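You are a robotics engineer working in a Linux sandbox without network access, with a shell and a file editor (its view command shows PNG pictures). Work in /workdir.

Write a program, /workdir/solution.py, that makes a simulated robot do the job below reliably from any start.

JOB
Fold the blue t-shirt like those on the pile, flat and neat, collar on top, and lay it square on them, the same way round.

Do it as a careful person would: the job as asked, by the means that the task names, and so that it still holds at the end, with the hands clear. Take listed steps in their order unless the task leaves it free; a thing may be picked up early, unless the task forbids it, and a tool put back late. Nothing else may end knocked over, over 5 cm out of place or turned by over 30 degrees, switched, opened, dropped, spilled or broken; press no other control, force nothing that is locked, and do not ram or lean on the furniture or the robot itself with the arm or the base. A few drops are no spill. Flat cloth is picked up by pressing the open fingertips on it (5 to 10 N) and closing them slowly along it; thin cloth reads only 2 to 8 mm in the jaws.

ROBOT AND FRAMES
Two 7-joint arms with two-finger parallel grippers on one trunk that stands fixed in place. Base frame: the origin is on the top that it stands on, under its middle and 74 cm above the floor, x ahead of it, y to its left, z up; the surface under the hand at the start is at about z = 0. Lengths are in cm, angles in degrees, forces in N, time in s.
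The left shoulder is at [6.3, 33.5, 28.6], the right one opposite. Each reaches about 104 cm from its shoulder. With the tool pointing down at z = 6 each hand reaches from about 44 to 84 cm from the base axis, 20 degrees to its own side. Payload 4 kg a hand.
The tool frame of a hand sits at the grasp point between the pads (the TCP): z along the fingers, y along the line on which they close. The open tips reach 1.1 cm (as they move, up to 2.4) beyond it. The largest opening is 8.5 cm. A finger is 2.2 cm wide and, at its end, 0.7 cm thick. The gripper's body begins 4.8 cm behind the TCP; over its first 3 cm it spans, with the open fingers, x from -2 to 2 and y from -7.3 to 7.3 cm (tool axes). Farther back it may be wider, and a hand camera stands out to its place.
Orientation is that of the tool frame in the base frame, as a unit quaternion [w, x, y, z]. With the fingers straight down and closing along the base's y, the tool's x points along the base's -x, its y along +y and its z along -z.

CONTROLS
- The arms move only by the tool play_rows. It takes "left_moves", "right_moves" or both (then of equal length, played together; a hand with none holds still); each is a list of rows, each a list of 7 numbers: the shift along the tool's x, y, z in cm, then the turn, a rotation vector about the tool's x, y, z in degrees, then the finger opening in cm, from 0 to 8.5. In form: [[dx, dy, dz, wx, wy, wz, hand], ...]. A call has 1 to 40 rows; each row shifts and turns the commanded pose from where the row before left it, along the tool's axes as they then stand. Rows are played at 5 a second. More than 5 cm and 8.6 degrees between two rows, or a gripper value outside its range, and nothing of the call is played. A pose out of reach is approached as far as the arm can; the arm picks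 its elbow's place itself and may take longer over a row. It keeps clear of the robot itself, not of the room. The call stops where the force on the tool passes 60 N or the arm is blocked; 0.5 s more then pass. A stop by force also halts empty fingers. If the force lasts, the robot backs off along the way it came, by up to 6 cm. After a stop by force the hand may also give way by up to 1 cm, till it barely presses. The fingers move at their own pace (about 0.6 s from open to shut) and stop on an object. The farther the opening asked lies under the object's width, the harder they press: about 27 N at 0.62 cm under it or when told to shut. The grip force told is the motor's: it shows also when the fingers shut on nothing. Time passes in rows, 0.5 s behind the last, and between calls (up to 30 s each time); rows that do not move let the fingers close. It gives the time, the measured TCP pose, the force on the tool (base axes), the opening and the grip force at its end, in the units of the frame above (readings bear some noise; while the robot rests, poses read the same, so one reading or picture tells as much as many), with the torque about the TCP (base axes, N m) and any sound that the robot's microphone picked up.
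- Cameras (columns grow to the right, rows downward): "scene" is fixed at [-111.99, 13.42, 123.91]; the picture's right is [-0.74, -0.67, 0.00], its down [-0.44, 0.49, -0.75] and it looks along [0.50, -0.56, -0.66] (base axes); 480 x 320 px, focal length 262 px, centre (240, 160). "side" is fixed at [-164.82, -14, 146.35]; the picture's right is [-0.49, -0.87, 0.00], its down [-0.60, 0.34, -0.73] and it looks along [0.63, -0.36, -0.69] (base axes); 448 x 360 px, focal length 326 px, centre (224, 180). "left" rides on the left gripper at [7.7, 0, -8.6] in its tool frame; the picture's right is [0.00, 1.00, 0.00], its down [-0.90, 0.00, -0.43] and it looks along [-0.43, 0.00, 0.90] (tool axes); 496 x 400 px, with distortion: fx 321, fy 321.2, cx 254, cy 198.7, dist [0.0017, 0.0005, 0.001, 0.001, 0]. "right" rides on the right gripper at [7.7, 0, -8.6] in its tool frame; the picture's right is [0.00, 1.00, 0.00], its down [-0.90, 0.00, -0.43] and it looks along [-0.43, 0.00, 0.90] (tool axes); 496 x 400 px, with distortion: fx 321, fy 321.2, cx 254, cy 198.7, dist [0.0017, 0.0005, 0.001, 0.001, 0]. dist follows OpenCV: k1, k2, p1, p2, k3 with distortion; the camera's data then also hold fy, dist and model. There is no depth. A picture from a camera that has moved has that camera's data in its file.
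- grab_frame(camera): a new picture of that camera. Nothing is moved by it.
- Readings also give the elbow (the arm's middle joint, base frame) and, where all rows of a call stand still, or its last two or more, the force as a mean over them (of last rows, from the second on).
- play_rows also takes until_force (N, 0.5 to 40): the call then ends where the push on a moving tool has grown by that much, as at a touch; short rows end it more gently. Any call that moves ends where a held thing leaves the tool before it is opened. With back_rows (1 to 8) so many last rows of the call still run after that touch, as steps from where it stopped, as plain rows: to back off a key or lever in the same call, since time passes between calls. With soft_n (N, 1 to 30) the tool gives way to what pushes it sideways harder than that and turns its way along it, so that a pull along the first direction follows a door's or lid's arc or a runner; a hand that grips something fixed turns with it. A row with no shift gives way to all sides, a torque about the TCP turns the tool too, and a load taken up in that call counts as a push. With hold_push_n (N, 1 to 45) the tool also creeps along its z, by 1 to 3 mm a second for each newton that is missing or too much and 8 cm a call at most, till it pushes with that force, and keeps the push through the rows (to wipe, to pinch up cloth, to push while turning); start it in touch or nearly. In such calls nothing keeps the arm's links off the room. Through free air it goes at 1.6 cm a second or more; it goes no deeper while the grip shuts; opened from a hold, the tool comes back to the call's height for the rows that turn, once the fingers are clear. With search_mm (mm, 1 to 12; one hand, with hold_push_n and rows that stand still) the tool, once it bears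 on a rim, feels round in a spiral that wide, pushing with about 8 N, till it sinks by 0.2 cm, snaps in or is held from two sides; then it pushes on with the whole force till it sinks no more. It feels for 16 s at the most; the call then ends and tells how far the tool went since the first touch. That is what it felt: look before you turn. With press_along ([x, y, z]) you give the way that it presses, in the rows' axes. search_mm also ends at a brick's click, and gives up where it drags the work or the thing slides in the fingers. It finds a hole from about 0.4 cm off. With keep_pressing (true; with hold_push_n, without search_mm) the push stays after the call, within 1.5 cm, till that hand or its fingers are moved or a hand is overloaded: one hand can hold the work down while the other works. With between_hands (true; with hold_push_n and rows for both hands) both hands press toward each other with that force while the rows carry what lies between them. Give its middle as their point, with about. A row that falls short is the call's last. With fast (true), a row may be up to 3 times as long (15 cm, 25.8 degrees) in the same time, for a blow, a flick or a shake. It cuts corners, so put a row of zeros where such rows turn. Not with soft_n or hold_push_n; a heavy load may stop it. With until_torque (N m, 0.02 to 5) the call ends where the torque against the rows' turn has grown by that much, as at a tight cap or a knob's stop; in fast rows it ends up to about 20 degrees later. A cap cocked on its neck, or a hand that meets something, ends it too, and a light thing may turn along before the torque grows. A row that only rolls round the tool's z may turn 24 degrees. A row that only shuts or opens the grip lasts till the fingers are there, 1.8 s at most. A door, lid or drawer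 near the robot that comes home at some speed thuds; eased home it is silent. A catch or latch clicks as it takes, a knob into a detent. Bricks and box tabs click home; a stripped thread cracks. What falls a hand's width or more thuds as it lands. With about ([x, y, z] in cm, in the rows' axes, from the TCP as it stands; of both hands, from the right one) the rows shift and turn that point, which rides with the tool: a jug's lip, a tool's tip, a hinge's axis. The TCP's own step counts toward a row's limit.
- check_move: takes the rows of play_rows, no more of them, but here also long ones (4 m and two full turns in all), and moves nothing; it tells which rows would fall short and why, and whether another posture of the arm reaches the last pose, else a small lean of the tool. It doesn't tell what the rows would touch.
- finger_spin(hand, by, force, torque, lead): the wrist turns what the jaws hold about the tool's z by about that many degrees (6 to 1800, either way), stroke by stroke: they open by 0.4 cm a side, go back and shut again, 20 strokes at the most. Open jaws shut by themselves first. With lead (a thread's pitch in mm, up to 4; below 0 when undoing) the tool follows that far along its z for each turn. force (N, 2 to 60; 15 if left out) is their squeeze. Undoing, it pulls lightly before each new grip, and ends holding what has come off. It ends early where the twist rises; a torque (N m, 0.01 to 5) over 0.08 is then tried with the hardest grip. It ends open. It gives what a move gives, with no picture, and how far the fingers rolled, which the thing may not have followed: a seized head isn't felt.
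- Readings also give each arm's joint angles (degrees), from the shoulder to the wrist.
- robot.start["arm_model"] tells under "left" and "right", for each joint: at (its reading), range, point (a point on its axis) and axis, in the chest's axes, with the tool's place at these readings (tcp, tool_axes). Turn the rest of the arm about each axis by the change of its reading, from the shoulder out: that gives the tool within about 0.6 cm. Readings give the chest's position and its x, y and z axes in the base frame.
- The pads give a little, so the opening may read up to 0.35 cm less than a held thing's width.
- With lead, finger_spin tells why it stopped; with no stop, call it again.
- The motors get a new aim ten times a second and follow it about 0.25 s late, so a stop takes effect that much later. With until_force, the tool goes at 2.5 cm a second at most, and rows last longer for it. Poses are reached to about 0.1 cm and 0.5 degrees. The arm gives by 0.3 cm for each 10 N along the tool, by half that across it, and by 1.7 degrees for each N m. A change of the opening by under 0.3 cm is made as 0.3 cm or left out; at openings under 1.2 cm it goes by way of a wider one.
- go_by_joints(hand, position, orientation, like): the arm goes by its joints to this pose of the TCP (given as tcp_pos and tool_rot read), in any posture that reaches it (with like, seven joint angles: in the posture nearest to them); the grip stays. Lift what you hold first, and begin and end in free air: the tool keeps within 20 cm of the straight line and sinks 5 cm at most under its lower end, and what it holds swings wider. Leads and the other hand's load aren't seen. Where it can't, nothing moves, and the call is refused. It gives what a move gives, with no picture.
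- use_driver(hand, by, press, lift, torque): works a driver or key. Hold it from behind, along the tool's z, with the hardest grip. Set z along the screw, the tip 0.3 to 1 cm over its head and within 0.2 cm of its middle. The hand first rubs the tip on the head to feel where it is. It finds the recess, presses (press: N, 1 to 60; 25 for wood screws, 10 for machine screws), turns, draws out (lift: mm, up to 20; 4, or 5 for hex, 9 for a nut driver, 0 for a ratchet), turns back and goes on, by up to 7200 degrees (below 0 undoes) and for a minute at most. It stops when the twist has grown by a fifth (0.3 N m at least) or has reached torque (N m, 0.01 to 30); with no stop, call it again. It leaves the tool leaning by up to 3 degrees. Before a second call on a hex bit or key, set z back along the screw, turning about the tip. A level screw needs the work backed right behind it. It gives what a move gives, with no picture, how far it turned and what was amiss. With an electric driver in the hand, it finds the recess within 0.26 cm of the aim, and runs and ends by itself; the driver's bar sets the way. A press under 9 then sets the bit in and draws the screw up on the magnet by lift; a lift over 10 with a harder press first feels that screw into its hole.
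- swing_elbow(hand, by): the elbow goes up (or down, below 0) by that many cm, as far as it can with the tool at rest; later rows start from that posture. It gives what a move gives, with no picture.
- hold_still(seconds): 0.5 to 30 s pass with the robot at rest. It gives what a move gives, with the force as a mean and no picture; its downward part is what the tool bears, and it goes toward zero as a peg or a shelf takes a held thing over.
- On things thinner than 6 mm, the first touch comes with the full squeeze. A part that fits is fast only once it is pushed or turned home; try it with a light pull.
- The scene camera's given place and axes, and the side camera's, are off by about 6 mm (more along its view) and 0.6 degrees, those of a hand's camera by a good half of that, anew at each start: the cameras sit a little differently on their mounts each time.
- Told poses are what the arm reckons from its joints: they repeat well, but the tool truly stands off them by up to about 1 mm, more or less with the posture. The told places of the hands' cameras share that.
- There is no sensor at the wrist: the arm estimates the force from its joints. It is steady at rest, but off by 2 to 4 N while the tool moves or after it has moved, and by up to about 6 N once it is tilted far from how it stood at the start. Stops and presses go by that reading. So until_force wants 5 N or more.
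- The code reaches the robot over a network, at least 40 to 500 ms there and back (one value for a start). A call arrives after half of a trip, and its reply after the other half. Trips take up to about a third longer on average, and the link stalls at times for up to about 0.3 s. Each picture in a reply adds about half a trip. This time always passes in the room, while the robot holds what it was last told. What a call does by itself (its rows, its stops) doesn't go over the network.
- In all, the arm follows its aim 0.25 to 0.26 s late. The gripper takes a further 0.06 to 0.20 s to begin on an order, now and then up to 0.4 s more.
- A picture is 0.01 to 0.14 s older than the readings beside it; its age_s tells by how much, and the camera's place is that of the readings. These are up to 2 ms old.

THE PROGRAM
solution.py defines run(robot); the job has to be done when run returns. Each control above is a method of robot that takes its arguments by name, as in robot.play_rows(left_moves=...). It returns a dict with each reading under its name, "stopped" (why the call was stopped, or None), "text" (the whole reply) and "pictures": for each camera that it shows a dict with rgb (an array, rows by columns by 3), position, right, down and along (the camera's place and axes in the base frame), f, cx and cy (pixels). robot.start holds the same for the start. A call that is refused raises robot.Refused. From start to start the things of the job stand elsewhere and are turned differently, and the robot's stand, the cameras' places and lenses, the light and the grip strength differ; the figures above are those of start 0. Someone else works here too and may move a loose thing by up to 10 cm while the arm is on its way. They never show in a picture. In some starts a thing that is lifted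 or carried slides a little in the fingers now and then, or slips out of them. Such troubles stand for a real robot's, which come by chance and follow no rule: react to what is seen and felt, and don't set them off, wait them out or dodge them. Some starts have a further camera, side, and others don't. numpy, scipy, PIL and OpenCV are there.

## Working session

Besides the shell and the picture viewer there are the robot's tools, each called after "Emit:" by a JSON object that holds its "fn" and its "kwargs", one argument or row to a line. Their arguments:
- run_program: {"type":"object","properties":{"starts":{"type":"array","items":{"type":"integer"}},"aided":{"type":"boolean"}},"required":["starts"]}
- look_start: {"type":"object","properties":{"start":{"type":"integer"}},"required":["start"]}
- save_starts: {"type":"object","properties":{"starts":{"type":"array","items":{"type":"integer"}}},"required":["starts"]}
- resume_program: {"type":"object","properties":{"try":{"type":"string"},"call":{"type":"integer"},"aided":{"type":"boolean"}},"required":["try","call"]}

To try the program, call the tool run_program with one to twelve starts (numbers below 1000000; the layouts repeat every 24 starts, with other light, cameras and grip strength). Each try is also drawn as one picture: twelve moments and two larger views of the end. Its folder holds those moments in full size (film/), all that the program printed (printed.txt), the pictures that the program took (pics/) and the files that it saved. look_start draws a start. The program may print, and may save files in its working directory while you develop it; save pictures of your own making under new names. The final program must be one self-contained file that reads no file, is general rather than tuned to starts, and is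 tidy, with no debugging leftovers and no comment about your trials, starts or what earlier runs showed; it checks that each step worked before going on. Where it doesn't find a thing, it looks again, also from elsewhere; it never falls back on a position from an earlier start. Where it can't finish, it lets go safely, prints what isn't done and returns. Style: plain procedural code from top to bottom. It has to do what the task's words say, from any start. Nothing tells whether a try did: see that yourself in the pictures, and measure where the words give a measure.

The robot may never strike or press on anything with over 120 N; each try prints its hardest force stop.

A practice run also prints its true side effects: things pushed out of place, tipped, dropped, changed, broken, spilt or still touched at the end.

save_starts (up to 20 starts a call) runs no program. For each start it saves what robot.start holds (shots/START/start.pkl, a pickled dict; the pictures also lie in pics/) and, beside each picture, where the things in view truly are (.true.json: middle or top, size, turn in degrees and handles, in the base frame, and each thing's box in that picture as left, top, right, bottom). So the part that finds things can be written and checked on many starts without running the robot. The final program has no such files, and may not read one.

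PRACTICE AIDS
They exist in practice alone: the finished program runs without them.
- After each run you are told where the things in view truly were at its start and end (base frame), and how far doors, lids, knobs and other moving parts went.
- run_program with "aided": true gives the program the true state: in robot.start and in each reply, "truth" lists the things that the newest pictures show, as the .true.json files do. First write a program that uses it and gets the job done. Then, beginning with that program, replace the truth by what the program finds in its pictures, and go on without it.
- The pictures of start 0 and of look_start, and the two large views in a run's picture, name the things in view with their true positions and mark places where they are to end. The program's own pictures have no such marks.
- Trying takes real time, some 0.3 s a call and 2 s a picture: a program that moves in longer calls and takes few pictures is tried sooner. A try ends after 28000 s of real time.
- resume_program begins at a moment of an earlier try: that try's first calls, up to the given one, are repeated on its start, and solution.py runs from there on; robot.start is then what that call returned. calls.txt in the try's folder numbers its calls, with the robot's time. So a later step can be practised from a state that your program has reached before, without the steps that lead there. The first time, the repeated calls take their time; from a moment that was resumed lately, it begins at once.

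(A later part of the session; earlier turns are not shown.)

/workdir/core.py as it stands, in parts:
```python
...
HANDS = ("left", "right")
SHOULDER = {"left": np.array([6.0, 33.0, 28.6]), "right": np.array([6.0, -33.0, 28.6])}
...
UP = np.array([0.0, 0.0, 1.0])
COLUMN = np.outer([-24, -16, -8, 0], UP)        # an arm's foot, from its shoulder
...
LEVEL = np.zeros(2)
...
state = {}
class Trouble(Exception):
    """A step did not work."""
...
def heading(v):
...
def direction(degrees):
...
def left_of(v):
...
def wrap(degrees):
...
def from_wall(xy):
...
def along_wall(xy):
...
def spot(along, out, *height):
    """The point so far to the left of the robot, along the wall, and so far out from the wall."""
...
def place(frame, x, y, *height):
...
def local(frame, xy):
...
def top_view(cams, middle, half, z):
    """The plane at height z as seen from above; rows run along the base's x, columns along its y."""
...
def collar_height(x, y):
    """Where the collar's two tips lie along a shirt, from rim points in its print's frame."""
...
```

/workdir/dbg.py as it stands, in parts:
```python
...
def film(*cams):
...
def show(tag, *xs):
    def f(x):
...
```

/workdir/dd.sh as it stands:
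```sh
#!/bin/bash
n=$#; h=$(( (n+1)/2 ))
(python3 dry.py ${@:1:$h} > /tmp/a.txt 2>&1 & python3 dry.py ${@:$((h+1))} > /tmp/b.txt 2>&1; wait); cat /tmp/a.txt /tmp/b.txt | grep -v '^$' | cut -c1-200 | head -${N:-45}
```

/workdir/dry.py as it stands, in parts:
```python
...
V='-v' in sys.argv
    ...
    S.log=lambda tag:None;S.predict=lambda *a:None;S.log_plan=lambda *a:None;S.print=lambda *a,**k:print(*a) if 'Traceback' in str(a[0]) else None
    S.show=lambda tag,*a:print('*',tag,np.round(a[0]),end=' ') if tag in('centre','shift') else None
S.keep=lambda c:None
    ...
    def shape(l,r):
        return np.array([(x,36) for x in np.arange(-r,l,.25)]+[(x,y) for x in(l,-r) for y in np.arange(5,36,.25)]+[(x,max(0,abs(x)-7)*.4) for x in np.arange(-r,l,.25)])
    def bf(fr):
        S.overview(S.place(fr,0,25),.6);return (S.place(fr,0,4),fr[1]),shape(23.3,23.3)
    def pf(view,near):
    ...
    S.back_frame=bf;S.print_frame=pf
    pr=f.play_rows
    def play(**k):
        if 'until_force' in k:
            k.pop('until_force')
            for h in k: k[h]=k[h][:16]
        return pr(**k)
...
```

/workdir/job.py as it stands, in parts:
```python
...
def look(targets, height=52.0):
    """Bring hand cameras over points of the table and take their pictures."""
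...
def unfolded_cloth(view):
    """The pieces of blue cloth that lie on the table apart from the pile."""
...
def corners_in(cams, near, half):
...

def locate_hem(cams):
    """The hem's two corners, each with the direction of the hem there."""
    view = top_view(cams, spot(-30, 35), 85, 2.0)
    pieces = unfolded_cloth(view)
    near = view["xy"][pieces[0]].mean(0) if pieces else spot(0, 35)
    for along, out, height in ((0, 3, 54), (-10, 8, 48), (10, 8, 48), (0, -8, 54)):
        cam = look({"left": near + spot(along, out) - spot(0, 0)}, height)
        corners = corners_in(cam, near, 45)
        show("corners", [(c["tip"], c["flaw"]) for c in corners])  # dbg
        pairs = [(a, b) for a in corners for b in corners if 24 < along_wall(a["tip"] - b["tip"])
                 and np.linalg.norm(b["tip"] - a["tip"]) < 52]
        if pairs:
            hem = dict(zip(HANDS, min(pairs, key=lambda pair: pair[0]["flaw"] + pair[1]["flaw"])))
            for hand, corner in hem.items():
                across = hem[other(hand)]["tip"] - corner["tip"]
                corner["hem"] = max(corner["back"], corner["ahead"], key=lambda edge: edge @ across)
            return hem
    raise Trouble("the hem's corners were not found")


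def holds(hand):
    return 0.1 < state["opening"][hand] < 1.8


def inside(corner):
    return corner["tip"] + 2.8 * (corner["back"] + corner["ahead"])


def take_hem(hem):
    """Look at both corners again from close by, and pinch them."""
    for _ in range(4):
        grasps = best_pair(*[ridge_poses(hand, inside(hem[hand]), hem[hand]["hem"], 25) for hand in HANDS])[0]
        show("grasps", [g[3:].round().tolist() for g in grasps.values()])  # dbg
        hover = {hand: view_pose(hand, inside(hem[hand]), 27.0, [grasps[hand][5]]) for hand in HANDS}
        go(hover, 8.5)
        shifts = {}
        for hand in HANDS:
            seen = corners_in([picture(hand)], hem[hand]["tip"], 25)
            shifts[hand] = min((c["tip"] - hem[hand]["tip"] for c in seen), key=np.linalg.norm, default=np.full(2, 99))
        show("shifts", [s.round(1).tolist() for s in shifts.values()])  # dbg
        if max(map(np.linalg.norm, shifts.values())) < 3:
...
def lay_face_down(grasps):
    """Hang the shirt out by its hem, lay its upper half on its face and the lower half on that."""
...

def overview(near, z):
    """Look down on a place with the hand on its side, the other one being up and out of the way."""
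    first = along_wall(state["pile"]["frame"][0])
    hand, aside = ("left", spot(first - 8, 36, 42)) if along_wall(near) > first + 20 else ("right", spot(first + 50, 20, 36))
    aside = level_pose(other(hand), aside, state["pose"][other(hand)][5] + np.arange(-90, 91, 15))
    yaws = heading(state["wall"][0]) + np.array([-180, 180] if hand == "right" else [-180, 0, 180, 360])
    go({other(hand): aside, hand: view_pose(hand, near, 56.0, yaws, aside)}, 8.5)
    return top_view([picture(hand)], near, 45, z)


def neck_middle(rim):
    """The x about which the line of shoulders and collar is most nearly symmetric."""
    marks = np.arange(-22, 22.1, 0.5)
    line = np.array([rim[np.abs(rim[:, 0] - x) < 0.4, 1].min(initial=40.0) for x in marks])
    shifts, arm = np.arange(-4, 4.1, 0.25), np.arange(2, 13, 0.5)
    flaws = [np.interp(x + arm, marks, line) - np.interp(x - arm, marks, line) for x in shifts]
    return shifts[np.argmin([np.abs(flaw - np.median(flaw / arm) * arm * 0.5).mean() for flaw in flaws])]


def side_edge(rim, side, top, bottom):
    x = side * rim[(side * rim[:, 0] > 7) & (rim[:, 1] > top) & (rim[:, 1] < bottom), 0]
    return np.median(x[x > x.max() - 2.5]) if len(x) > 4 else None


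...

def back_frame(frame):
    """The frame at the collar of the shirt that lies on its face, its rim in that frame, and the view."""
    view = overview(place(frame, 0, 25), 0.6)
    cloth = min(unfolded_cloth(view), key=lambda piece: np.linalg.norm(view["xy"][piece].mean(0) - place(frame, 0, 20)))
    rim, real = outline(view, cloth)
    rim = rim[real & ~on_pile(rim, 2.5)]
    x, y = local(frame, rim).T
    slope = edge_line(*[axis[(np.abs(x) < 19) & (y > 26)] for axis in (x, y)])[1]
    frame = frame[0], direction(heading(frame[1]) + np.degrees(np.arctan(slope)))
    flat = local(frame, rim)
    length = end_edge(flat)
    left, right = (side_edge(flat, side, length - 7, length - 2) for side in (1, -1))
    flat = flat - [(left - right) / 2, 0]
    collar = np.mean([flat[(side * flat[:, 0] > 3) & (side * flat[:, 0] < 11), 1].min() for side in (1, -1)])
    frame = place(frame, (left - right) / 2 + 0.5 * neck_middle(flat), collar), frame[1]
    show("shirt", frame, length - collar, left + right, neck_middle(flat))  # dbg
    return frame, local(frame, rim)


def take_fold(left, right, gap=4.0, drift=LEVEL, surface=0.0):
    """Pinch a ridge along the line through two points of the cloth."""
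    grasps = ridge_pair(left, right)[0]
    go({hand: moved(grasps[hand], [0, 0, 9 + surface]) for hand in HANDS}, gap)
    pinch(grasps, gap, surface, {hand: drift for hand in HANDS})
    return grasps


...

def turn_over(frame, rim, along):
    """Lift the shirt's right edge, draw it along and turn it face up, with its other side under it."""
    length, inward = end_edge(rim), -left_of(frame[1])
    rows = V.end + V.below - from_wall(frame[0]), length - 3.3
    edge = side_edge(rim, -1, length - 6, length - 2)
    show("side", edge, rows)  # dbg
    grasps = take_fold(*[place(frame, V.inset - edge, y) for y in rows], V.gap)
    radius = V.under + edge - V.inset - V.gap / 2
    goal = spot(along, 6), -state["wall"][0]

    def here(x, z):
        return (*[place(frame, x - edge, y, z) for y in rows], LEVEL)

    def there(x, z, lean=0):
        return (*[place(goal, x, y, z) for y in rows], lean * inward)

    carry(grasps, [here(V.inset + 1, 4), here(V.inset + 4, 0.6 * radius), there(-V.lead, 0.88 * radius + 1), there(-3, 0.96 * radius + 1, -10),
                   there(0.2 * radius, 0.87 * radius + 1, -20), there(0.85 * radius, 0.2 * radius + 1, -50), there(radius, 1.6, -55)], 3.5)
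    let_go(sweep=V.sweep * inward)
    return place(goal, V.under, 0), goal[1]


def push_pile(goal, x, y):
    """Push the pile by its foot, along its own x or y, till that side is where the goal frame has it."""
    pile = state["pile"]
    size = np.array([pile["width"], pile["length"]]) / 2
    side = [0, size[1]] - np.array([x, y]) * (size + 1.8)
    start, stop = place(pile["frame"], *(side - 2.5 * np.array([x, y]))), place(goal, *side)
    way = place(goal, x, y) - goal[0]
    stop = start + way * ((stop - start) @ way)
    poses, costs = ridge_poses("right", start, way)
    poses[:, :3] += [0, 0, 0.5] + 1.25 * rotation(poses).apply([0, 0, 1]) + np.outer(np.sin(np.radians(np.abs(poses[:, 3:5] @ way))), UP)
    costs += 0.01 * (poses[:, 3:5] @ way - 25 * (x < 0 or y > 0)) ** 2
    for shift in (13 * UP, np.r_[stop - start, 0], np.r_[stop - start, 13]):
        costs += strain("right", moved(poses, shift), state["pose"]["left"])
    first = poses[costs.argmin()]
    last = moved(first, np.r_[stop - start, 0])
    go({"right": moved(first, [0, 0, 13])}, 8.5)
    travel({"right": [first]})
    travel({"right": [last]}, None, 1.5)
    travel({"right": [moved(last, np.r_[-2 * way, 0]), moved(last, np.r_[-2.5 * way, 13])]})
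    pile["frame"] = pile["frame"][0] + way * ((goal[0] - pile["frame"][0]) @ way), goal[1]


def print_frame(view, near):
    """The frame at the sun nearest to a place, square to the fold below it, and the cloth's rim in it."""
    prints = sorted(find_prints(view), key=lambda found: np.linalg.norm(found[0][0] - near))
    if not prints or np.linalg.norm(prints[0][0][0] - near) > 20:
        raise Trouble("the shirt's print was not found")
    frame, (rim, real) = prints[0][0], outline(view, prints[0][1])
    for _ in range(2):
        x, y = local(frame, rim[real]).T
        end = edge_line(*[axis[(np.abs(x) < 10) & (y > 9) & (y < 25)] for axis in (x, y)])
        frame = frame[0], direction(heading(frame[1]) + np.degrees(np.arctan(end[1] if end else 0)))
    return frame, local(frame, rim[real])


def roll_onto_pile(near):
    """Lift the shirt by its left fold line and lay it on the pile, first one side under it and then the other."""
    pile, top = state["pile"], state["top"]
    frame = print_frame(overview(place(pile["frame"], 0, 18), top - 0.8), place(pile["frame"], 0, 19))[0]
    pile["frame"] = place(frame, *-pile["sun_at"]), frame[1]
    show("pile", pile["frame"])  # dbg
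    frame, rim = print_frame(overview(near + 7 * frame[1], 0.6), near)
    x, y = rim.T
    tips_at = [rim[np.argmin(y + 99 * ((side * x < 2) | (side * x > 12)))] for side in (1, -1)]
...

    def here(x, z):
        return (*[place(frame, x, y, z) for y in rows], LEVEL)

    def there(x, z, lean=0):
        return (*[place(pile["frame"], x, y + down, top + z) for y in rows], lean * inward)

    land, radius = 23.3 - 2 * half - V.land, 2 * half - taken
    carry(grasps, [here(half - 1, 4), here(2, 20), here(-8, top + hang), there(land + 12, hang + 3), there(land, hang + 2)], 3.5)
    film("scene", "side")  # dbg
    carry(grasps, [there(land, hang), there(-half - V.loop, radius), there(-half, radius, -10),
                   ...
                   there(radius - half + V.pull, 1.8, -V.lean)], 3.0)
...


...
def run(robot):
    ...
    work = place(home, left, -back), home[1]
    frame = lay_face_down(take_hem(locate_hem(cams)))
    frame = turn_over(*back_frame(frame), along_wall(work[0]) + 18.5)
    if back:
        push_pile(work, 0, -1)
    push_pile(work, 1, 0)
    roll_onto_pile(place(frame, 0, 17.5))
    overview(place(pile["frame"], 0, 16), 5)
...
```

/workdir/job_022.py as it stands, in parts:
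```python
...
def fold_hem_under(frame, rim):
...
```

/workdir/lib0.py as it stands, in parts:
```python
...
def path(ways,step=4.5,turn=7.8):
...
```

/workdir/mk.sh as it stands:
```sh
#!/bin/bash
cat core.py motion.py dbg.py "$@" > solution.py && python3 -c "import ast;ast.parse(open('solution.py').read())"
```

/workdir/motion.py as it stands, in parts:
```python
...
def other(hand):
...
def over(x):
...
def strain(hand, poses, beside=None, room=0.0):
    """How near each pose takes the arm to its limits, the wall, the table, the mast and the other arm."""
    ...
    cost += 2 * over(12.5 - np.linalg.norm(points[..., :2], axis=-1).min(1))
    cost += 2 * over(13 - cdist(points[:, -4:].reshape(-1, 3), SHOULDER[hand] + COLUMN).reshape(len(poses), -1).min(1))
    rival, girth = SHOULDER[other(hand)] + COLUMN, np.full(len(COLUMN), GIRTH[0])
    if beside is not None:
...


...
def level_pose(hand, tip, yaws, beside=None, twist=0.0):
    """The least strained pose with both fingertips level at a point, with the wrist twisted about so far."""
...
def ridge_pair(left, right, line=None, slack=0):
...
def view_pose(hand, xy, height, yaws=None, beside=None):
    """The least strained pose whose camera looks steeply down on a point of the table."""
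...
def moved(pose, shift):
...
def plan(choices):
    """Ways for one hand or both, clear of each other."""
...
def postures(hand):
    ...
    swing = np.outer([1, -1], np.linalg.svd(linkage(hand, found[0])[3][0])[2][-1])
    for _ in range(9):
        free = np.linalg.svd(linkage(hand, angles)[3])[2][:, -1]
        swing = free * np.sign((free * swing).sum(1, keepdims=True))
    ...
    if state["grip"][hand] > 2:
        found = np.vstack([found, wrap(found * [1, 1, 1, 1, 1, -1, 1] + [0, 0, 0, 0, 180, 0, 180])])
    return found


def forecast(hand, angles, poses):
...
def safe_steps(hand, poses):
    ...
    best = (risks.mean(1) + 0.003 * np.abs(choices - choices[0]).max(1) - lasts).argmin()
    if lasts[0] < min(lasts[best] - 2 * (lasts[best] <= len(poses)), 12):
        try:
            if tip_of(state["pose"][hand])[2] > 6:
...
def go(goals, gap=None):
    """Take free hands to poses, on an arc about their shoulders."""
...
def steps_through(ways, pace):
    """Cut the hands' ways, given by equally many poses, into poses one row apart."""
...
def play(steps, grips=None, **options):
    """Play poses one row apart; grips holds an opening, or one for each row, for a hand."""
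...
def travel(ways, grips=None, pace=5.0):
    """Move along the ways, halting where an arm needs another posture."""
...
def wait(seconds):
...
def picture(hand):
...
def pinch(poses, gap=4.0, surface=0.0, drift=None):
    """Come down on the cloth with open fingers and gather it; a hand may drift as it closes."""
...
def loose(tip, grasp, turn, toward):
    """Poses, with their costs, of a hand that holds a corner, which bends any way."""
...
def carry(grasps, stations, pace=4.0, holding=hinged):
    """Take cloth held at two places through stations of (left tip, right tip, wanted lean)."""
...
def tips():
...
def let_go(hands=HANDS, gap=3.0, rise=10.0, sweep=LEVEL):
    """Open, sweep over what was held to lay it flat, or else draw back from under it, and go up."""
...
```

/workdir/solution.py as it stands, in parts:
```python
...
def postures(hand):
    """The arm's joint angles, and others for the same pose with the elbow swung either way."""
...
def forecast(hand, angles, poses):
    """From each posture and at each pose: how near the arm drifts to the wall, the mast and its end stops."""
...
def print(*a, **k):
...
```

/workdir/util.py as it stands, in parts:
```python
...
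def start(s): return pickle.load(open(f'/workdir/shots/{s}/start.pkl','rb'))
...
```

View /workdir/v/a.png

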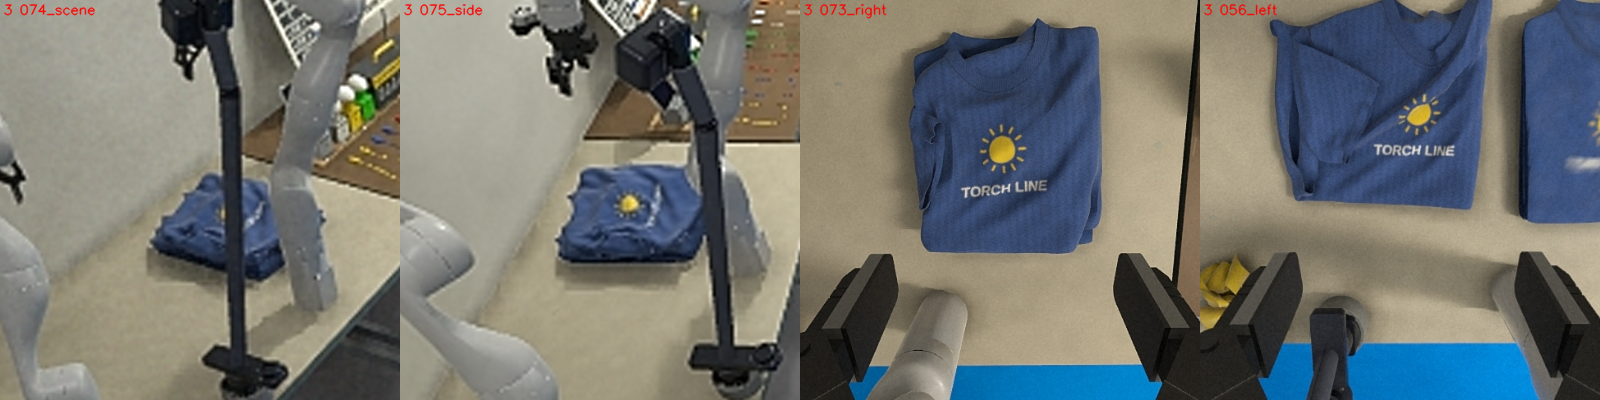

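```bash
cd /workdir
python3 - <<'E'
s=open('job.py').read()
a=s.index('def locate_hem(cams):');b=s.index('def overview(near, z):')
new='''def locate_hem(cams):
    """The hem's two corners: for the left hand the one on the right, and the other way round."""
    view = top_view(cams, spot(-30, 35), 85, 2.0)
    pieces = unfolded_cloth(view)
    near = view["xy"][pieces[0]].mean(0) if pieces else spot(0, 35)
    for along, out, height in ((0, 3, 54), (-10, 8, 48), (10, 8, 48), (0, -8, 54)):
        cam = look({"left": near + spot(along, out) - spot(0, 0)}, height)
        corners = corners_in(cam, near, 45)
        show("corners", [(c["tip"], c["flaw"]) for c in corners])  # dbg
        pairs = [(a, b) for a in corners for b in corners if 24 < along_wall(b["tip"] - a["tip"])
                 and np.linalg.norm(b["tip"] - a["tip"]) < 52]
        if pairs:
            return dict(zip(HANDS, min(pairs, key=lambda pair: pair[0]["flaw"] + pair[1]["flaw"])))
    raise Trouble("the hem's corners were not found")


def holds(hand):
    return 0.1 < state["opening"][hand] < 1.8


def inside(corner):
    return corner["tip"] + 2.8 * (corner["back"] + corner["ahead"])


def corner_grasp(hand, corner, beside):
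    """A grasp just inside a corner, from which the wrist can turn half way round."""
    return level_pose(hand, np.r_[inside(corner), 0], np.arange(-120, 400, 10), beside, 100.0)


def take_corner(hand, corner):
    """Look at a corner again from close by and pinch it, unless it is no longer there."""
    beside = state["pose"][other(hand)]
    grasp = corner_grasp(hand, corner, beside)
    go({hand: view_pose(hand, inside(corner), 26.0, [grasp[5]], beside)}, 8.5)
    shifts = [seen["tip"] - corner["tip"] for seen in corners_in([picture(hand)], corner["tip"], 25)]
    shift = min(shifts, key=np.linalg.norm, default=np.full(2, 99.0))
    show("corner", shift.round(1).tolist())  # dbg
    if np.linalg.norm(shift) > 3:
        if not holds(other(hand)):
            return None
        shift = LEVEL
    for _ in range(2):
        pinch({hand: moved(grasp, np.r_[shift, 0])})
        if holds(hand):
            return grasp
        let_go([hand])
    return None


def easiest(hand, choice, beside=None, room=0.0):
    """The least strained of some poses with their costs, and its whole cost."""
    costs = strain(hand, choice[0], beside, room) + choice[1]
    return choice[0][costs.argmin()], costs.min()


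def take_hem(cams):
    """Take the hem's corners crosswise; the left hand draws its corner aside to make room for the right one."""
    for _ in range(4):
        go({"right": view_pose("right", state["pile"]["sun"] - 8 * left_of(state["wall"][0]), 54.0)})
        hem = locate_hem(cams)
        grasps = {"left": take_corner("left", hem["left"])}
        if grasps["left"] is None:
            continue
        pivot = hem["right"]["tip"]
        arm, waits = grasps["left"][:2] - pivot, []
        wanted = moved(corner_grasp("right", hem["right"], None), [0, 0, 10])
        for turn in range(15, 91, 15):
            tip = np.r_[pivot + 0.85 * np.linalg.norm(arm) * direction(heading(arm) + turn), 11 + turn / 10]
            waits.append(loose(tip, grasps["left"], turn, LEVEL))
            if easiest("left", waits[-1], wanted, 3.0)[1] < 3:
                break
        show("wait", turn)  # dbg
        waits[-1] = (waits[-1][0], waits[-1][1] + strain("left", waits[-1][0], wanted, 3.0))
        travel(plan({"left": [(moved(state["pose"]["left"], [0, 0, 4])[None], 0.0)] + waits}))
        grasps["right"] = take_corner("right", hem["right"])
        if grasps["right"] is not None:
            return grasps
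        break
    raise Trouble("the hem was not picked up")


def lay_place():
    """Where along the wall the shirt can be spread out and folded, clear of the pile and of the robot."""
    def cost(along):
        clash = sum(max(0.0, 31 - abs(along_wall(foot) - along)) ** 2
                    for foot in (np.zeros(2), *SHOULDER.values()) if from_wall(foot) < 54)
        for hand, x in (("left", 21.5), ("right", -21.5)):
            upright = np.r_[0, 0, 0, 0, 0, heading(spot(along + x, 47) - SHOULDER[hand][:2]) + 180]
            poses, leaning = loose(spot(along + x, 47, 3), upright, 0, LEVEL)
            clash += (strain(hand, poses) + 6 * leaning).min()
        clash += ridge_pair(spot(along + 20, 41), spot(along - 20, 41))[1]
        clash += ridge_pair(spot(along + 14, 15), spot(along + 14, 38))[1]
        return clash + 0.3 * max(0.0, first + 44 - along) ** 2 + 0.15 * along

    first = along_wall(state["pile"]["sun"])
    return min(first + np.arange(24, 70, 2.0), key=cost)


def spread_out(grasps):
    """Turn the shirt round by its hem, hang it out and lay it on its back, with its collar to the wall."""
    centre = lay_place()
    show("centre", centre - along_wall(state["pile"]["sun"]))  # dbg
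    left, right = tips()
    bearing = heading(state["wall"][0]) + wrap(heading(left - right) - heading(state["wall"][0]))
    stations = [(left + 4 * UP, right + 10 * UP, LEVEL)]
    for share in np.arange(1, 7) / 6:
        middle = spot(centre, 22) + (1 - share) ** 2 * ((left + right)[:2] / 2 - spot(centre, 22))
        half = (15 + 5.5 * share) * direction(bearing + share * (heading(left_of(state["wall"][0])) - bearing))
        height = 14 + 44 * share
        stations.append((np.r_[middle + half, height], np.r_[middle - half, height], LEVEL))

    def level(out, height):
        return spot(centre + V.span, out, height), spot(centre - V.span, out, height), LEVEL

    carry(grasps, stations + [level(13, V.hang)], 5.0, loose)
    wait(0.6)
    film()  # dbg
    carry(grasps, [level(V.touch, V.hang), level(V.touch + 1, 68), level(V.touch + V.trail * 0.6, 64.5), level(V.touch + V.trail, 61),
                   level(V.touch + 25, 52), level(V.turn - 8, 38), level(V.turn, 27), level(V.turn, 18), level(V.turn - 1.5, 4)], 3.5, loose)
    let_go()
    return spot(centre, 22)


'''
s=s[:a]+new+s[b:]
a=s.index('def neck_middle(rim):');b=s.index('def side_edge(')
s=s[:a]+s[b:]
a=s.index('def back_frame(frame):');b=s.index('def take_fold(')
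s=s[:a]+s[b:]
a=s.index('def turn_over(');b=s.index('def push_pile(')
s=s[:a]+'''def fold_hem_under(near):
    """Lift the shirt by a line across its waist and lay it down again with the lower half beneath."""
    frame, rim = print_frame(overview(near + 6 * -state["wall"][0], 0.6), near, False)
    frame, rim = (place(frame, 0, -V.sun), frame[1]), rim + [0, V.sun]
    line = state["pile"]["length"] + V.over
    left, right = (min(side_edge(rim, side, line - 7, line) or 23.0, 24.0) - V.inset for side in (1, -1))
    show("open", frame, left, right, collar_height(*(rim - [0, V.sun]).T))  # dbg

    def level(y, height, lean=0, wider=V.wider):
        return place(frame, left + wider, y, height), place(frame, -right - wider, y, height), -lean * frame[1]

    grasps = take_fold(place(frame, left, line), place(frame, -right, line))
    back = V.back
    carry(grasps, [level(line - 1.5, 4, 0, 0), level(line - 12.5, 17), level(back, V.lift)])
    film()  # dbg
    carry(grasps, [level(back, V.lift - 2), level(line - 14.5, 16), level(line - 3.5, 5, 20), level(line + V.draw, 1, 30)], 3.5)
    let_go()
    return place(frame, 0, V.sun)


'''+s[b:]
s=s.replace('''def print_frame(view, near):''','''def print_frame(view, near, folded=True):''').replace('''    for _ in range(2):
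        x, y = local(frame, rim[real]).T
        end =''','''    for _ in range(2 * folded):
        x, y = local(frame, rim[real]).T
        end =''')
s=s.replace('''    travel({"right": [moved(last, np.r_[-2 * way, 0]), moved(last, np.r_[-2.5 * way, 13])]})
''','''    play(steps_through({"right": [moved(last, np.r_[-3.5 * way, 0.3])]}, 1.5), until_force=30)
    travel({"right": [moved(last, np.r_[-3.5 * way, 13])]})
''')
s=s.replace('''    frame = lay_face_down(take_hem(locate_hem(cams)))
    frame = turn_over(*back_frame(frame), along_wall(work[0]) + 18.5)
''','''    near = fold_hem_under(spread_out(take_hem(cams)))
''').replace("roll_onto_pile(place(frame, 0, 17.5))","roll_onto_pile(near)")
s=s.replace('''    carry(grasps, [here(half - 1, 4), here(2, 20), here(-8, top + hang), there(land + 12, hang + 3), there(land, hang + 2)], 3.5)
''','''    carry(grasps, [here(half - 1, 4), here(2, 20), here(-8, top + hang + V.clear), there(land + 12, hang + V.clear + 2), there(land + V.early, hang + V.clear)], 3.5)
''')
open('job.py','w').write(s)

s=open('motion.py').read()
s=s.replace('''    cost += 2 * over(13 - cdist(points[:, -4:].reshape(-1, 3), SHOULDER[hand] + COLUMN).reshape(len(poses), -1).min(1))
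''','''    feet = np.vstack([SHOULDER[arm] + COLUMN for arm in HANDS])
    cost += 2 * over([14, 14.5, 14.5, 11.5] - cdist(points[:, -4:].reshape(-1, 3), feet).min(1).reshape(-1, 4)).max(1)
''')
open('motion.py','w').write(s)

s=open('dry.py').read()
a=s.index("    def bf(fr)");b=s.index("    pr=f.play_rows")
s=s[:a]+'''    def pf(view,near,folded=True):
        return (near,-S.state['wall'][0]),shape(23.3,23.3)-[0,17.5]
    S.print_frame=pf
'''+s[b:]
s=s.replace("for h in k: k[h]=k[h][:16]","for h in k: k[h]=k[h][:16]").replace("in('centre','shift')","in('centre','shift','wait')")
open('dry.py','w').write(s)
E
cat > go.sh <<'E'
D="span=21.6,hang=74,turn=49,touch=3,trail=14,sun=17.6,over=0.5,inset=2.8,wider=0.6,back=6,lift=32,draw=0,row=10,line=14,jaw=5.5,land=1.5,loop=3,pull=0.5,lean=45,brush=0,clear=6,early=3"
python3 var.py "$D" "$@"
E
bash go.sh; ./dd.sh 0 1 2 3 4 5 7 17
```

```text
===== 0 B
* shift 14.0 * wait 15 * centre 44.0 
   !! spread_out>carry {'arms': 0.6} 
   !! fold_hem_under>overview>go {'arms': 3.8} 
 sim t 135 postures 2 cpu 10
===== 1 A
* shift 13.0 * wait 45 * centre 54.0 
   !! push_pile>go {'rwall': 0.6} 
   !! push_pile {'rwall': 0.6} 
 sim t 154 postures 1 cpu 11
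===== 2 B
* shift 19.0 * wait 15 * centre 44.0 
   !! spread_out>carry {'lwall': 0.3} 
 sim t 132 postures 0 cpu 11
===== 3 A
* shift 13.0 * wait 30 * centre 56.0 
   !! spread_out>carry {'rmast': 2.2} 
   !! spread_out>let_go {'rmast': 2.2} 
   !! roll_onto_pile>take_fold>go {'rmast': 6.9} 
   !! push_pile>go {'rwall': 0.7} 
   !! push_pile {'rwall': 0.7} 
 sim t 178 postures 6 cpu 12
===== 4 B
* shift 18.0 * wait 15 * centre 44.0 
 sim t 131 postures 2 cpu 11
===== 5 B
* shift 19.0 * wait 15 * centre 44.0 
   !! spread_out>carry {'arms': 0.9} 
   !! spread_out>carry {'arms': 1.5} 
 sim t 141 postures 1 cpu 11
===== 7 B
* shift 0.0 * wait 15 
   !! take_hem>take_corner>go {'rmast': 1.4} 
   !! take_hem>take_corner>go {'rmast': 7.6} * centre 30.0 Traceback (most recent call last):
  File "/workdir/solution.py", line 760, in g
    try: f(robot)
         ~^^^^^^^
  File "/workdir/solution.py", line 1175, in run
    near = fold_hem_under(spread_out(take_hem(cams)))
                          ~~~~~~~~~~^^^^^^^^^^^^^^^^
  File "/workdir/solution.py", line 1026, in spread_out
    carry(grasps, stations + [level(13, V.hang)], 5.0, loose)
    ~~~~~^^^^^^^^^^^^^^^^^^^^^^^^^^^^^^^^^^^^^^^^^^^^^^^^^^^^
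  File "/workdir/solution.py", line 733, in carry
    travel(plan(choices), None, pace)
```

```bash
cd /workdir && python3 - <<'E'
s=open('job.py').read()
s=s.replace('''    go({other(hand): aside, hand: view_pose(hand, near, 56.0, yaws, aside)}, 8.5)
''','''    go({other(hand): aside}, 8.5)
    go({hand: view_pose(hand, near, 56.0, yaws, aside)}, 8.5)
''')
open('job.py','w').write(s)
E
bash go.sh; python3 dry.py -v 3 | cut -c1-170 > /tmp/v.txt; grep -n -B7 -A4 '!!' /tmp/v.txt | head -90
```

```text
46-      J [22, 2, 27, 41, -31, 89, -24] dE0 c0 [90, -12, 39, 58, 48, 82, 98] dE8 c0
47-[6s t=46.0] play  l:[77.6, 48.4, 27.0] [-15, 0, 210] Fz0.0 o0.36 r:[34.4, 48.4, 27.0] [-15, 0, 310] Fz0.0 o0.36
48-      J [47, -7, 8, 122, -9, 77, -66] dE1 c0 [130, 26, 136, 127, -15, 87, 144] dE19 c0 lerr0 w53 rerr0 w56
49-[6s t=46.0] posture  l:[77.6, 48.4, 27.0] [-15, 0, 210] Fz0.0 o0.36 r:[34.4, 48.4, 27.0] [-15, 0, 310] Fz0.0 o0.36
50-      J [47, -7, 8, 122, -9, 77, -66] dE1 c0 [141, 21, 141, 127, -12, 85, 136] dE15 c0
51-   wanted right [141.  21. 141. 127. -12.  85. 136.]
52-
53:   !! spread_out>carry {'rmast': 2.2} [6s t=52.5] play  l:[77.0, 46.9, 6.2] [-15, 15, 210] Fz0.0 o0.36 r:[35.5, 46.9, 6.0] [-15, -30, 310] Fz0.0 o0.36
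54-      J [52, 30, 4, 133, -5, 39, -74] dE0 c0 [90, 49, 57, 133, -29, 54, 122] dE21 c0 lerr0 w45 rerr0 w58
55-
56:   !! spread_out>let_go {'rmast': 2.2} [6s t=55.0] play  l:[76.2, 46.1, 16.2] [-15, 15, 210] Fz0.0 o3.0 r:[37.0, 46.2, 16.0] [-15, -30, 310] Fz0.0 o3.0
57-      J [53, 15, 5, 125, -3, 61, -76] dE0 c0 [100, 36, 70, 125, -15, 71, 113] dE19 c0 lerr0 w45 rerr0 w58
58-[6s t=55.0] posture  l:[76.2, 46.1, 16.2] [-15, 15, 210] Fz0.0 o3.0 r:[37.0, 46.2, 16.0] [-15, -30, 310] Fz0.0 o3.0
59-      J [53, 15, 5, 125, -3, 61, -76] dE0 c0 [89, 27, 49, 125, -7, 68, 97] dE11 c0
60-   wanted right [ 89.  27.  49. 125.  -7.  68.  97.]
--
108-   * pile ('F', [13.3, 10.3], 0.0)
109-[9s t=113.7] play  l:[63.6, 20.0, 38.4] [0, 0, 150] Fz0.0 o8.5 r:[5.3, 36.0, 44.4] [0, 0, 135] Fz0.0 o8.5
110-      J [36, 23, 0, 63, 0, 94, -6] dE1 c0 [87, 3, 135, 83, -2, 99, 4] dE3 c0 rerr0 w57
111-[9s t=115.2] play  l:[56.0, 34.7, 45.8] [15, 0, 180] Fz0.0 o8.5 r:[5.3, 36.0, 44.4] [0, 0, 135] Fz0.0 o8.5
112-      J [65, 12, 0, 68, 14, 94, -64] dE1 c0 [87, 3, 135, 83, -2, 99, 4] dE3 c0 lerr0 w48
113-   * shirt ('F', [56.0, 4.5], 0.0) 36.0 -2.3 -17.5
114-
115:   !! roll_onto_pile>take_fold>go {'rmast': 7.0} [9s t=118.1] play  l:[68.6, 14.5, 11.4] [0, 0, 176] Fz0.0 o5.5 r:[70.0, 37.0, 11.3] [0, 0, 176] Fz0.0 o5.5
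116-      J [29, 37, 3, 91, -2, 51, -22] dE0 c1 [100, 52, 66, 95, -51, 69, -25] dE21 c1 lerr0 w36 rerr0 w56
117-[9s t=118.1] posture  l:[68.6, 14.5, 11.4] [0, 0, 176] Fz0.0 o5.5 r:[70.0, 37.0, 11.3] [0, 0, 176] Fz0.0 o5.5
118-      J [29, 37, 3, 91, -2, 51, -22] dE0 c1 [74, 37, 16, 94, -12, 51, -56] dE4 c1
119-   wanted right [ 74.  37.  16.  94. -12.  51. -56.]
--
145-[12s t=160.1] play  l:[63.3, 20.0, 38.4] [0, 0, 150] Fz0.0 o8.5 r:[16.1, 27.6, 1.9] [0, -18, 271] Fz0.0 o8.5
146-      J [36, 24, 0, 62, 0, 94, -6] dE1 c0 [18, 39, 25, 133, 14, 10, 80] dE8 c0 rerr0 w33
147-[12s t=161.4] play  l:[63.3, 20.0, 38.4] [0, 0, 150] Fz0.0 o8.5 r:[19.6, 27.7, 2.2] [0, -18, 271] Fz0.0 o8.5
148-      J [36, 24, 0, 62, 0, 94, -6] dE1 c0 [24, 38, 25, 133, 11, 13, 76] dE8 c0 rerr0 w34
149-[12s t=162.7] play  l:[63.3, 20.0, 38.4] [0, 0, 150] Fz0.0 o8.5 r:[19.6, 27.7, 14.9] [0, -18, 271] Fz0.0 o8.5
150-      J [36, 24, 0, 62, 0, 94, -6] dE1 c0 [30, 17, 30, 126, 15, 40, 78] dE5 c0 rerr0 w39
151-
152:   !! push_pile>go {'rwall': 0.7} [12s t=168.2] play  l:[63.3, 20.0, 38.4] [0, 0, 150] Fz0.0 o8.5 r:[0.7, 6.1, 14.9] [18, 0, 1] Fz0.0 o8.5
153-      J [36, 24, 0, 62, 0, 94, -6] dE1 c0 [5, 50, 66, 92, -67, 66, -102] dE20 c3 rerr0 w26
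154-
155:   !! push_pile {'rwall': 0.7} [12s t=169.5] play  l:[63.3, 20.0, 38.4] [0, 0, 150] Fz0.0 o8.5 r:[0.7, 6.1, 1.9] [18, 0, 1] Fz0.0 o8.5
156-      J [36, 24, 0, 62, 0, 94, -6] dE1 c0 [2, 61, 57, 97, -81, 56, -90] dE21 c2 rerr0 w22
157-[12s t=169.5] swing right  l:[63.3, 20.0, 38.4] [0, 0, 150] Fz0.0 o8.5 r:[0.7, 6.1, 1.9] [18, 0, 1] Fz0.0 o8.5
158-      J [36, 24, 0, 62, 0, 94, -6] dE1 c0 [-29, 48, 3, 96, -30, 24, -122] dE1 c2
159-[12s t=174.8] play  l:[63.3, 20.0, 38.4] [0, 0, 150] Fz0.0 o8.5 r:[0.7, 10.5, 1.9] [18, 0, 1] Fz0.0 o8.5
```

```bash
cd /workdir && sed -i 's/    for _ in range(9):\n        free/XX/' motion.py && python3 - <<'E'
s=open('motion.py').read()
s=s.replace('''    for _ in range(9):
        free =''','''    for _ in range(14):
        free =''')
open('motion.py','w').write(s)
s=open('fake.py').read().replace('[:19]','[:29]');open('fake.py','w').write(s)
E
bash go.sh; ./dd.sh 0 3 8 10 15 17 20 21 6 9 11 12
```

```text
===== 0 B
* shift 14.0 * wait 15 * centre 44.0 
   !! spread_out>carry {'arms': 0.6} 
 sim t 144 postures 2 cpu 11
===== 3 A
* shift 13.0 * wait 30 * centre 56.0 
   !! spread_out>carry {'rmast': 2.2} 
   !! spread_out>let_go {'rmast': 2.2} 
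   !! roll_onto_pile>take_fold>go {'rmast': 7.0} 
   !! push_pile>go {'rwall': 0.7} 
   !! push_pile {'rwall': 0.7} 
 sim t 186 postures 6 cpu 12
===== 8 A
* shift 13.0 * wait 45 * centre 42.0 
   !! push_pile>go {'rwall': 0.7} 
   !! push_pile {'rwall': 0.7} 
 sim t 181 postures 3 cpu 12
===== 10 A
* shift 14.0 * wait 30 * centre 56.0 
   !! push_pile>go {'rwall': 0.7} 
   !! push_pile {'rwall': 0.7} 
 sim t 167 postures 1 cpu 12
===== 15 A
* shift 13.0 * wait 30 * centre 42.0 
   !! push_pile>go {'rwall': 0.7} 
   !! push_pile {'rwall': 0.7} 
 sim t 174 postures 3 cpu 12
===== 17 A
* shift 13.0 * wait 30 * centre 56.0 
   !! push_pile>go {'rwall': 0.7} 
   !! push_pile {'rwall': 0.7} 
 sim t 178 postures 3 cpu 13
===== 20 A
* shift 13.0 * wait 30 * centre 42.0 
   !! push_pile>go {'rwall': 0.7} 
   !! push_pile {'rwall': 0.7} 
 sim t 179 postures 3 cpu 12
===== 21 A
* shift 13.0 * wait 30 * centre 42.0 
   !! push_pile>go {'rwall': 0.7} 
   !! push_pile {'rwall': 0.7} 
 sim t 184 postures 4 cpu 12
===== 6 B
* shift 14.0 * wait 15 * centre 44.0 
 sim t 138 postures 1 cpu 11
```

```bash
cd /workdir && sed -i 's/ + 0.15 \* along$/ + 0.03 * along/' job.py && bash go.sh && cat > /tmp/dbg3.py <<'E'
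import sys;sys.argv=['dry.py','3']
import os;os.environ['FAKE']='1'
sys.path.insert(0,'/workdir')
import solution as S,numpy as np
o=S.safe_steps
def ss(hand,poses):
    ch=S.postures(hand);r=S.forecast(hand,ch,[S.state['pose'][hand],*poses])
    n=o(hand,poses)
    if r[0].max()>4:
        b=r.max(1).argmin();print('\n',hand,len(poses),n,ch[0].round(),r[0].round().astype(int).tolist(),'best',ch[b].round(),r[b].round().astype(int).tolist(),'min',r.min(0).round().astype(int).tolist(),'now',np.round(S.state['reply'][hand+'_joint angles']))
    return n
S.safe_steps=ss
exec(open('/workdir/dry.py').read())
E
python3 /tmp/dbg3.py | cut -c1-600
```

```text
===== 3 A
* shift 13.0 * wait 30 * centre 56.0 
 right 39 30 [ 90. -12.  39.  58.  48.  82.  98.] [0, 0, 0, 0, 0, 0, 0, 0, 0, 0, 0, 0, 0, 0, 0, 0, 0, 1, 0, 0, 0, 1, 1, 0, 1, 2, 1, 0, 1, 2, 1, 1, 2, 3, 7, 18, 24, 28, 23, 18] best [ 27.  -7.   1.  57.  23.  74. 110.] [0, 0, 0, 0, 0, 0, 0, 0, 0, 0, 0, 0, 0, 0, 0, 0, 0, 0, 0, 0, 0, 0, 0, 0, 0, 0, 0, 0, 0, 0, 0, 0, 0, 0, 0, 0, 0, 0, 0, 0] min [0, 0, 0, 0, 0, 0, 0, 0, 0, 0, 0, 0, 0, 0, 0, 0, 0, 0, 0, 0, 0, 0, 0, 0, 0, 0, 0, 0, 0, 0, 0, 0, 0, 0, 0, 0, 0, 0, 0, 0] now [ 90. -12.  39.  58.  48.  82.  98.]

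 right 9 9 [130.  26. 136. 127. -15.  87. 144.] [1, 1, 2, 3, 7, 18, 24, 28, 23, 18] best [141.  21. 141. 127. -12.  85. 136.] [0, 0, 0, 0, 0, 3, 5, 7, 8, 6] min [0, 0, 0, 0, 0, 3, 5, 7, 8, 6] now [141.  21. 141. 127. -12.  85. 136.]

   !! spread_out>carry {'rmast': 2.2} 
   !! spread_out>let_go {'rmast': 2.2} 
 right 9 9 [-15.  23.  75.  67. -27. 108. 122.] [0, 0, 0, 0, 0, 2, 5, 11, 17, 24] best [-34.  15.  38.  67. -14. 103. 108.] [0, 0, 0, 0, 0, 0, 0, 0, 0, 0] min [0, 0, 0, 0, 0, 0, 0, 0, 0, 0] now [-20.  19.  63.  67. -22. 106. 116.]

 right 6 6 [ 93. -45. 115. 102.  45.  64. -83.] [2, 2, 3, 5, 7, 10, 13] best [121. -29. 165. 101.   9.  51. -49.] [0, 0, 0, 0, 0, 0, 0] min [0, 0, 0, 0, 0, 0, 0] now [114. -31. 155. 102.  16.  52. -56.]

 right 11 11 [ 87.   3. 135.  83.  -2.  99.   4.] [0, 0, 0, 0, 0, 0, 1, 1, 2, 4, 12, 21] best [ 87.   3. 135.  83.  -2.  99.   4.] [0, 0, 0, 0, 0, 0, 1, 1, 2, 4, 12, 21] min [0, 0, 0, 0, 0, 0, 0, 0, 1, 4, 12, 21] now [ 87.   3. 135.  83.  -2.  99.   4.]

   !! roll_onto_pile>take_fold>go {'rmast': 7.0} 
 right 4 4 [100.  52.  66.  95. -51.  69. -25.] [20, 17, 12, 16, 19] best [ 67.  36.   6.  93.  -4.  50. -63.] [0, 0, 0, 0, 0] min [0, 0, 0, 0, 0] now [ 74.  37.  16.  94. -12.  51. -56.]

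 right 28 28 [ 44. -27.  40.  89.  24. 111.   2.] [2, 2, 3, 3, 4, 5, 5, 6, 7, 7, 8, 7, 6, 6, 5, 4, 3, 2, 1, 0, 0, 0, 0, 0, 0, 0, 0, 0, 0] best [-18. -14.  12.  88.   8. 103.  32.] [0, 0, 0, 0, 0, 0, 0, 0, 0, 0, 0, 0, 0, 0, 0, 0, 0, 0, 0, 0, 0, 0, 0, 0, 0, 0, 0, 0, 0] min [0, 0, 0, 0, 0, 0, 0, 0, 0, 0, 0, 0, 0, 0, 0, 0, 0, 0, 0, 0, 0, 0, 0, 0, 0, 0, 0, 0, 0] now [  7. -17.  27.  88.  14. 104.  23.]

   !! push_pile>go {'rwall': 0.7} 
   !! push_pile {'rwall': 0.7} 
 sim t 186 postures 6 cpu 15
```

```bash
cd /workdir && python3 - <<'E'
s=open('motion.py').read()
s=s.replace('''    for _ in range(14):
        free =''','''    for _ in range(9):
        free =''')
s=s.replace('''        found = np.vstack([found, wrap(found * [1, 1, 1, 1, 1, -1, 1] + [0, 0, 0, 0, 180, 0, 180])])
''','''        found = np.vstack([found, wrap(found * [1, 1, 1, 1, 1, -1, 1] + [0, 0, 0, 0, 180, 0, 180])])
        flipped = wrap(found * [1, -1, 1, 1, 1, 1, 1] + [180, 0, 180, 0, 0, 0, 0])
        found = np.vstack([found, flipped[np.abs(flipped[:, 2]) < 80]])
''')
s=s.replace('''    if lasts[0] < min(lasts[best] - 2 * (lasts[best] <= len(poses)), 12):
''','''    if lasts[0] < (lasts[best] if lasts[best] > len(poses) else min(lasts[best] - 2, 12)):
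''')
open('motion.py','w').write(s)
s=open('fake.py').read().replace('[:29]','[:19]');open('fake.py','w').write(s)
E
python3 -c "
from util import *
print(start(3)['arm_model']['right']['range'])"; bash go.sh; ./dd.sh 0 3 8 15 17 6 9 11 12 13
```

```text
[[-175.0, 175.0], [-126.0, 126.0], [-175.0, 175.0], [2.0, 145.0], [-175.0, 175.0], [-117.0, 117.0], [-175.0, 175.0]]
===== 0 B
* shift 14.0 * wait 15 * centre 44.0 
   !! spread_out>carry {'arms': 0.6} 
 sim t 144 postures 2 cpu 12
===== 3 A
* shift 13.0 * wait 30 * centre 56.0 
   !! push_pile>go {'rwall': 0.7} 
   !! push_pile {'rwall': 0.7} 
 sim t 173 postures 3 cpu 12
===== 8 A
* shift 13.0 * wait 45 * centre 56.0 
   !! push_pile>go {'rwall': 0.7} 
   !! push_pile {'rwall': 0.7} 
 sim t 166 postures 2 cpu 12
===== 15 A
* shift 13.0 * wait 30 * centre 56.0 
   !! push_pile>go {'rwall': 0.7} 
   !! push_pile {'rwall': 0.7} 
 sim t 164 postures 2 cpu 12
===== 17 A
* shift 13.0 * wait 30 * centre 56.0 
   !! push_pile>go {'rwall': 0.7} 
   !! push_pile {'rwall': 0.7} 
 sim t 178 postures 3 cpu 12
===== 6 B
* shift 14.0 * wait 15 * centre 44.0 
 sim t 138 postures 1 cpu 12
===== 9 B
* shift 18.0 * wait 15 * centre 44.0 
   !! spread_out>carry {'lwall': 0.3} 
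   !! fold_hem_under>overview>go {'arms': 0.3} 
 sim t 146 postures 2 cpu 11
===== 11 B
* shift 13.0 * wait 15 * centre 44.0 
 sim t 152 postures 3 cpu 11
===== 12 B
* shift 14.0 * wait 30 * centre 44.0 
   !! fold_hem_under>take_fold>go {'arms': 1.4} 
 sim t 134 postures 0 cpu 12
===== 13 B
* shift 13.0 * wait 30 * centre 44.0 
 sim t 139 postures 1 cpu 11
```

```bash
cd /workdir && bash go.sh 2:"jaw=4" 6:"jaw=4,row=8.5,trail=12" 11:"jaw=6.5,hang=78" 12:"land=0,loop=2,span=22" 13:"land=3,loop=4,wider=0.3" 14:"brush=3.5,wider=1" 16:"lean=20,wider=0.6,hang=78" 18:"lift=29,back=8,span=21" 19:"lift=34,back=4,trail=12" 15:"jaw=4.5" && cp job.py job_028.py
```

```text
(no output)
```

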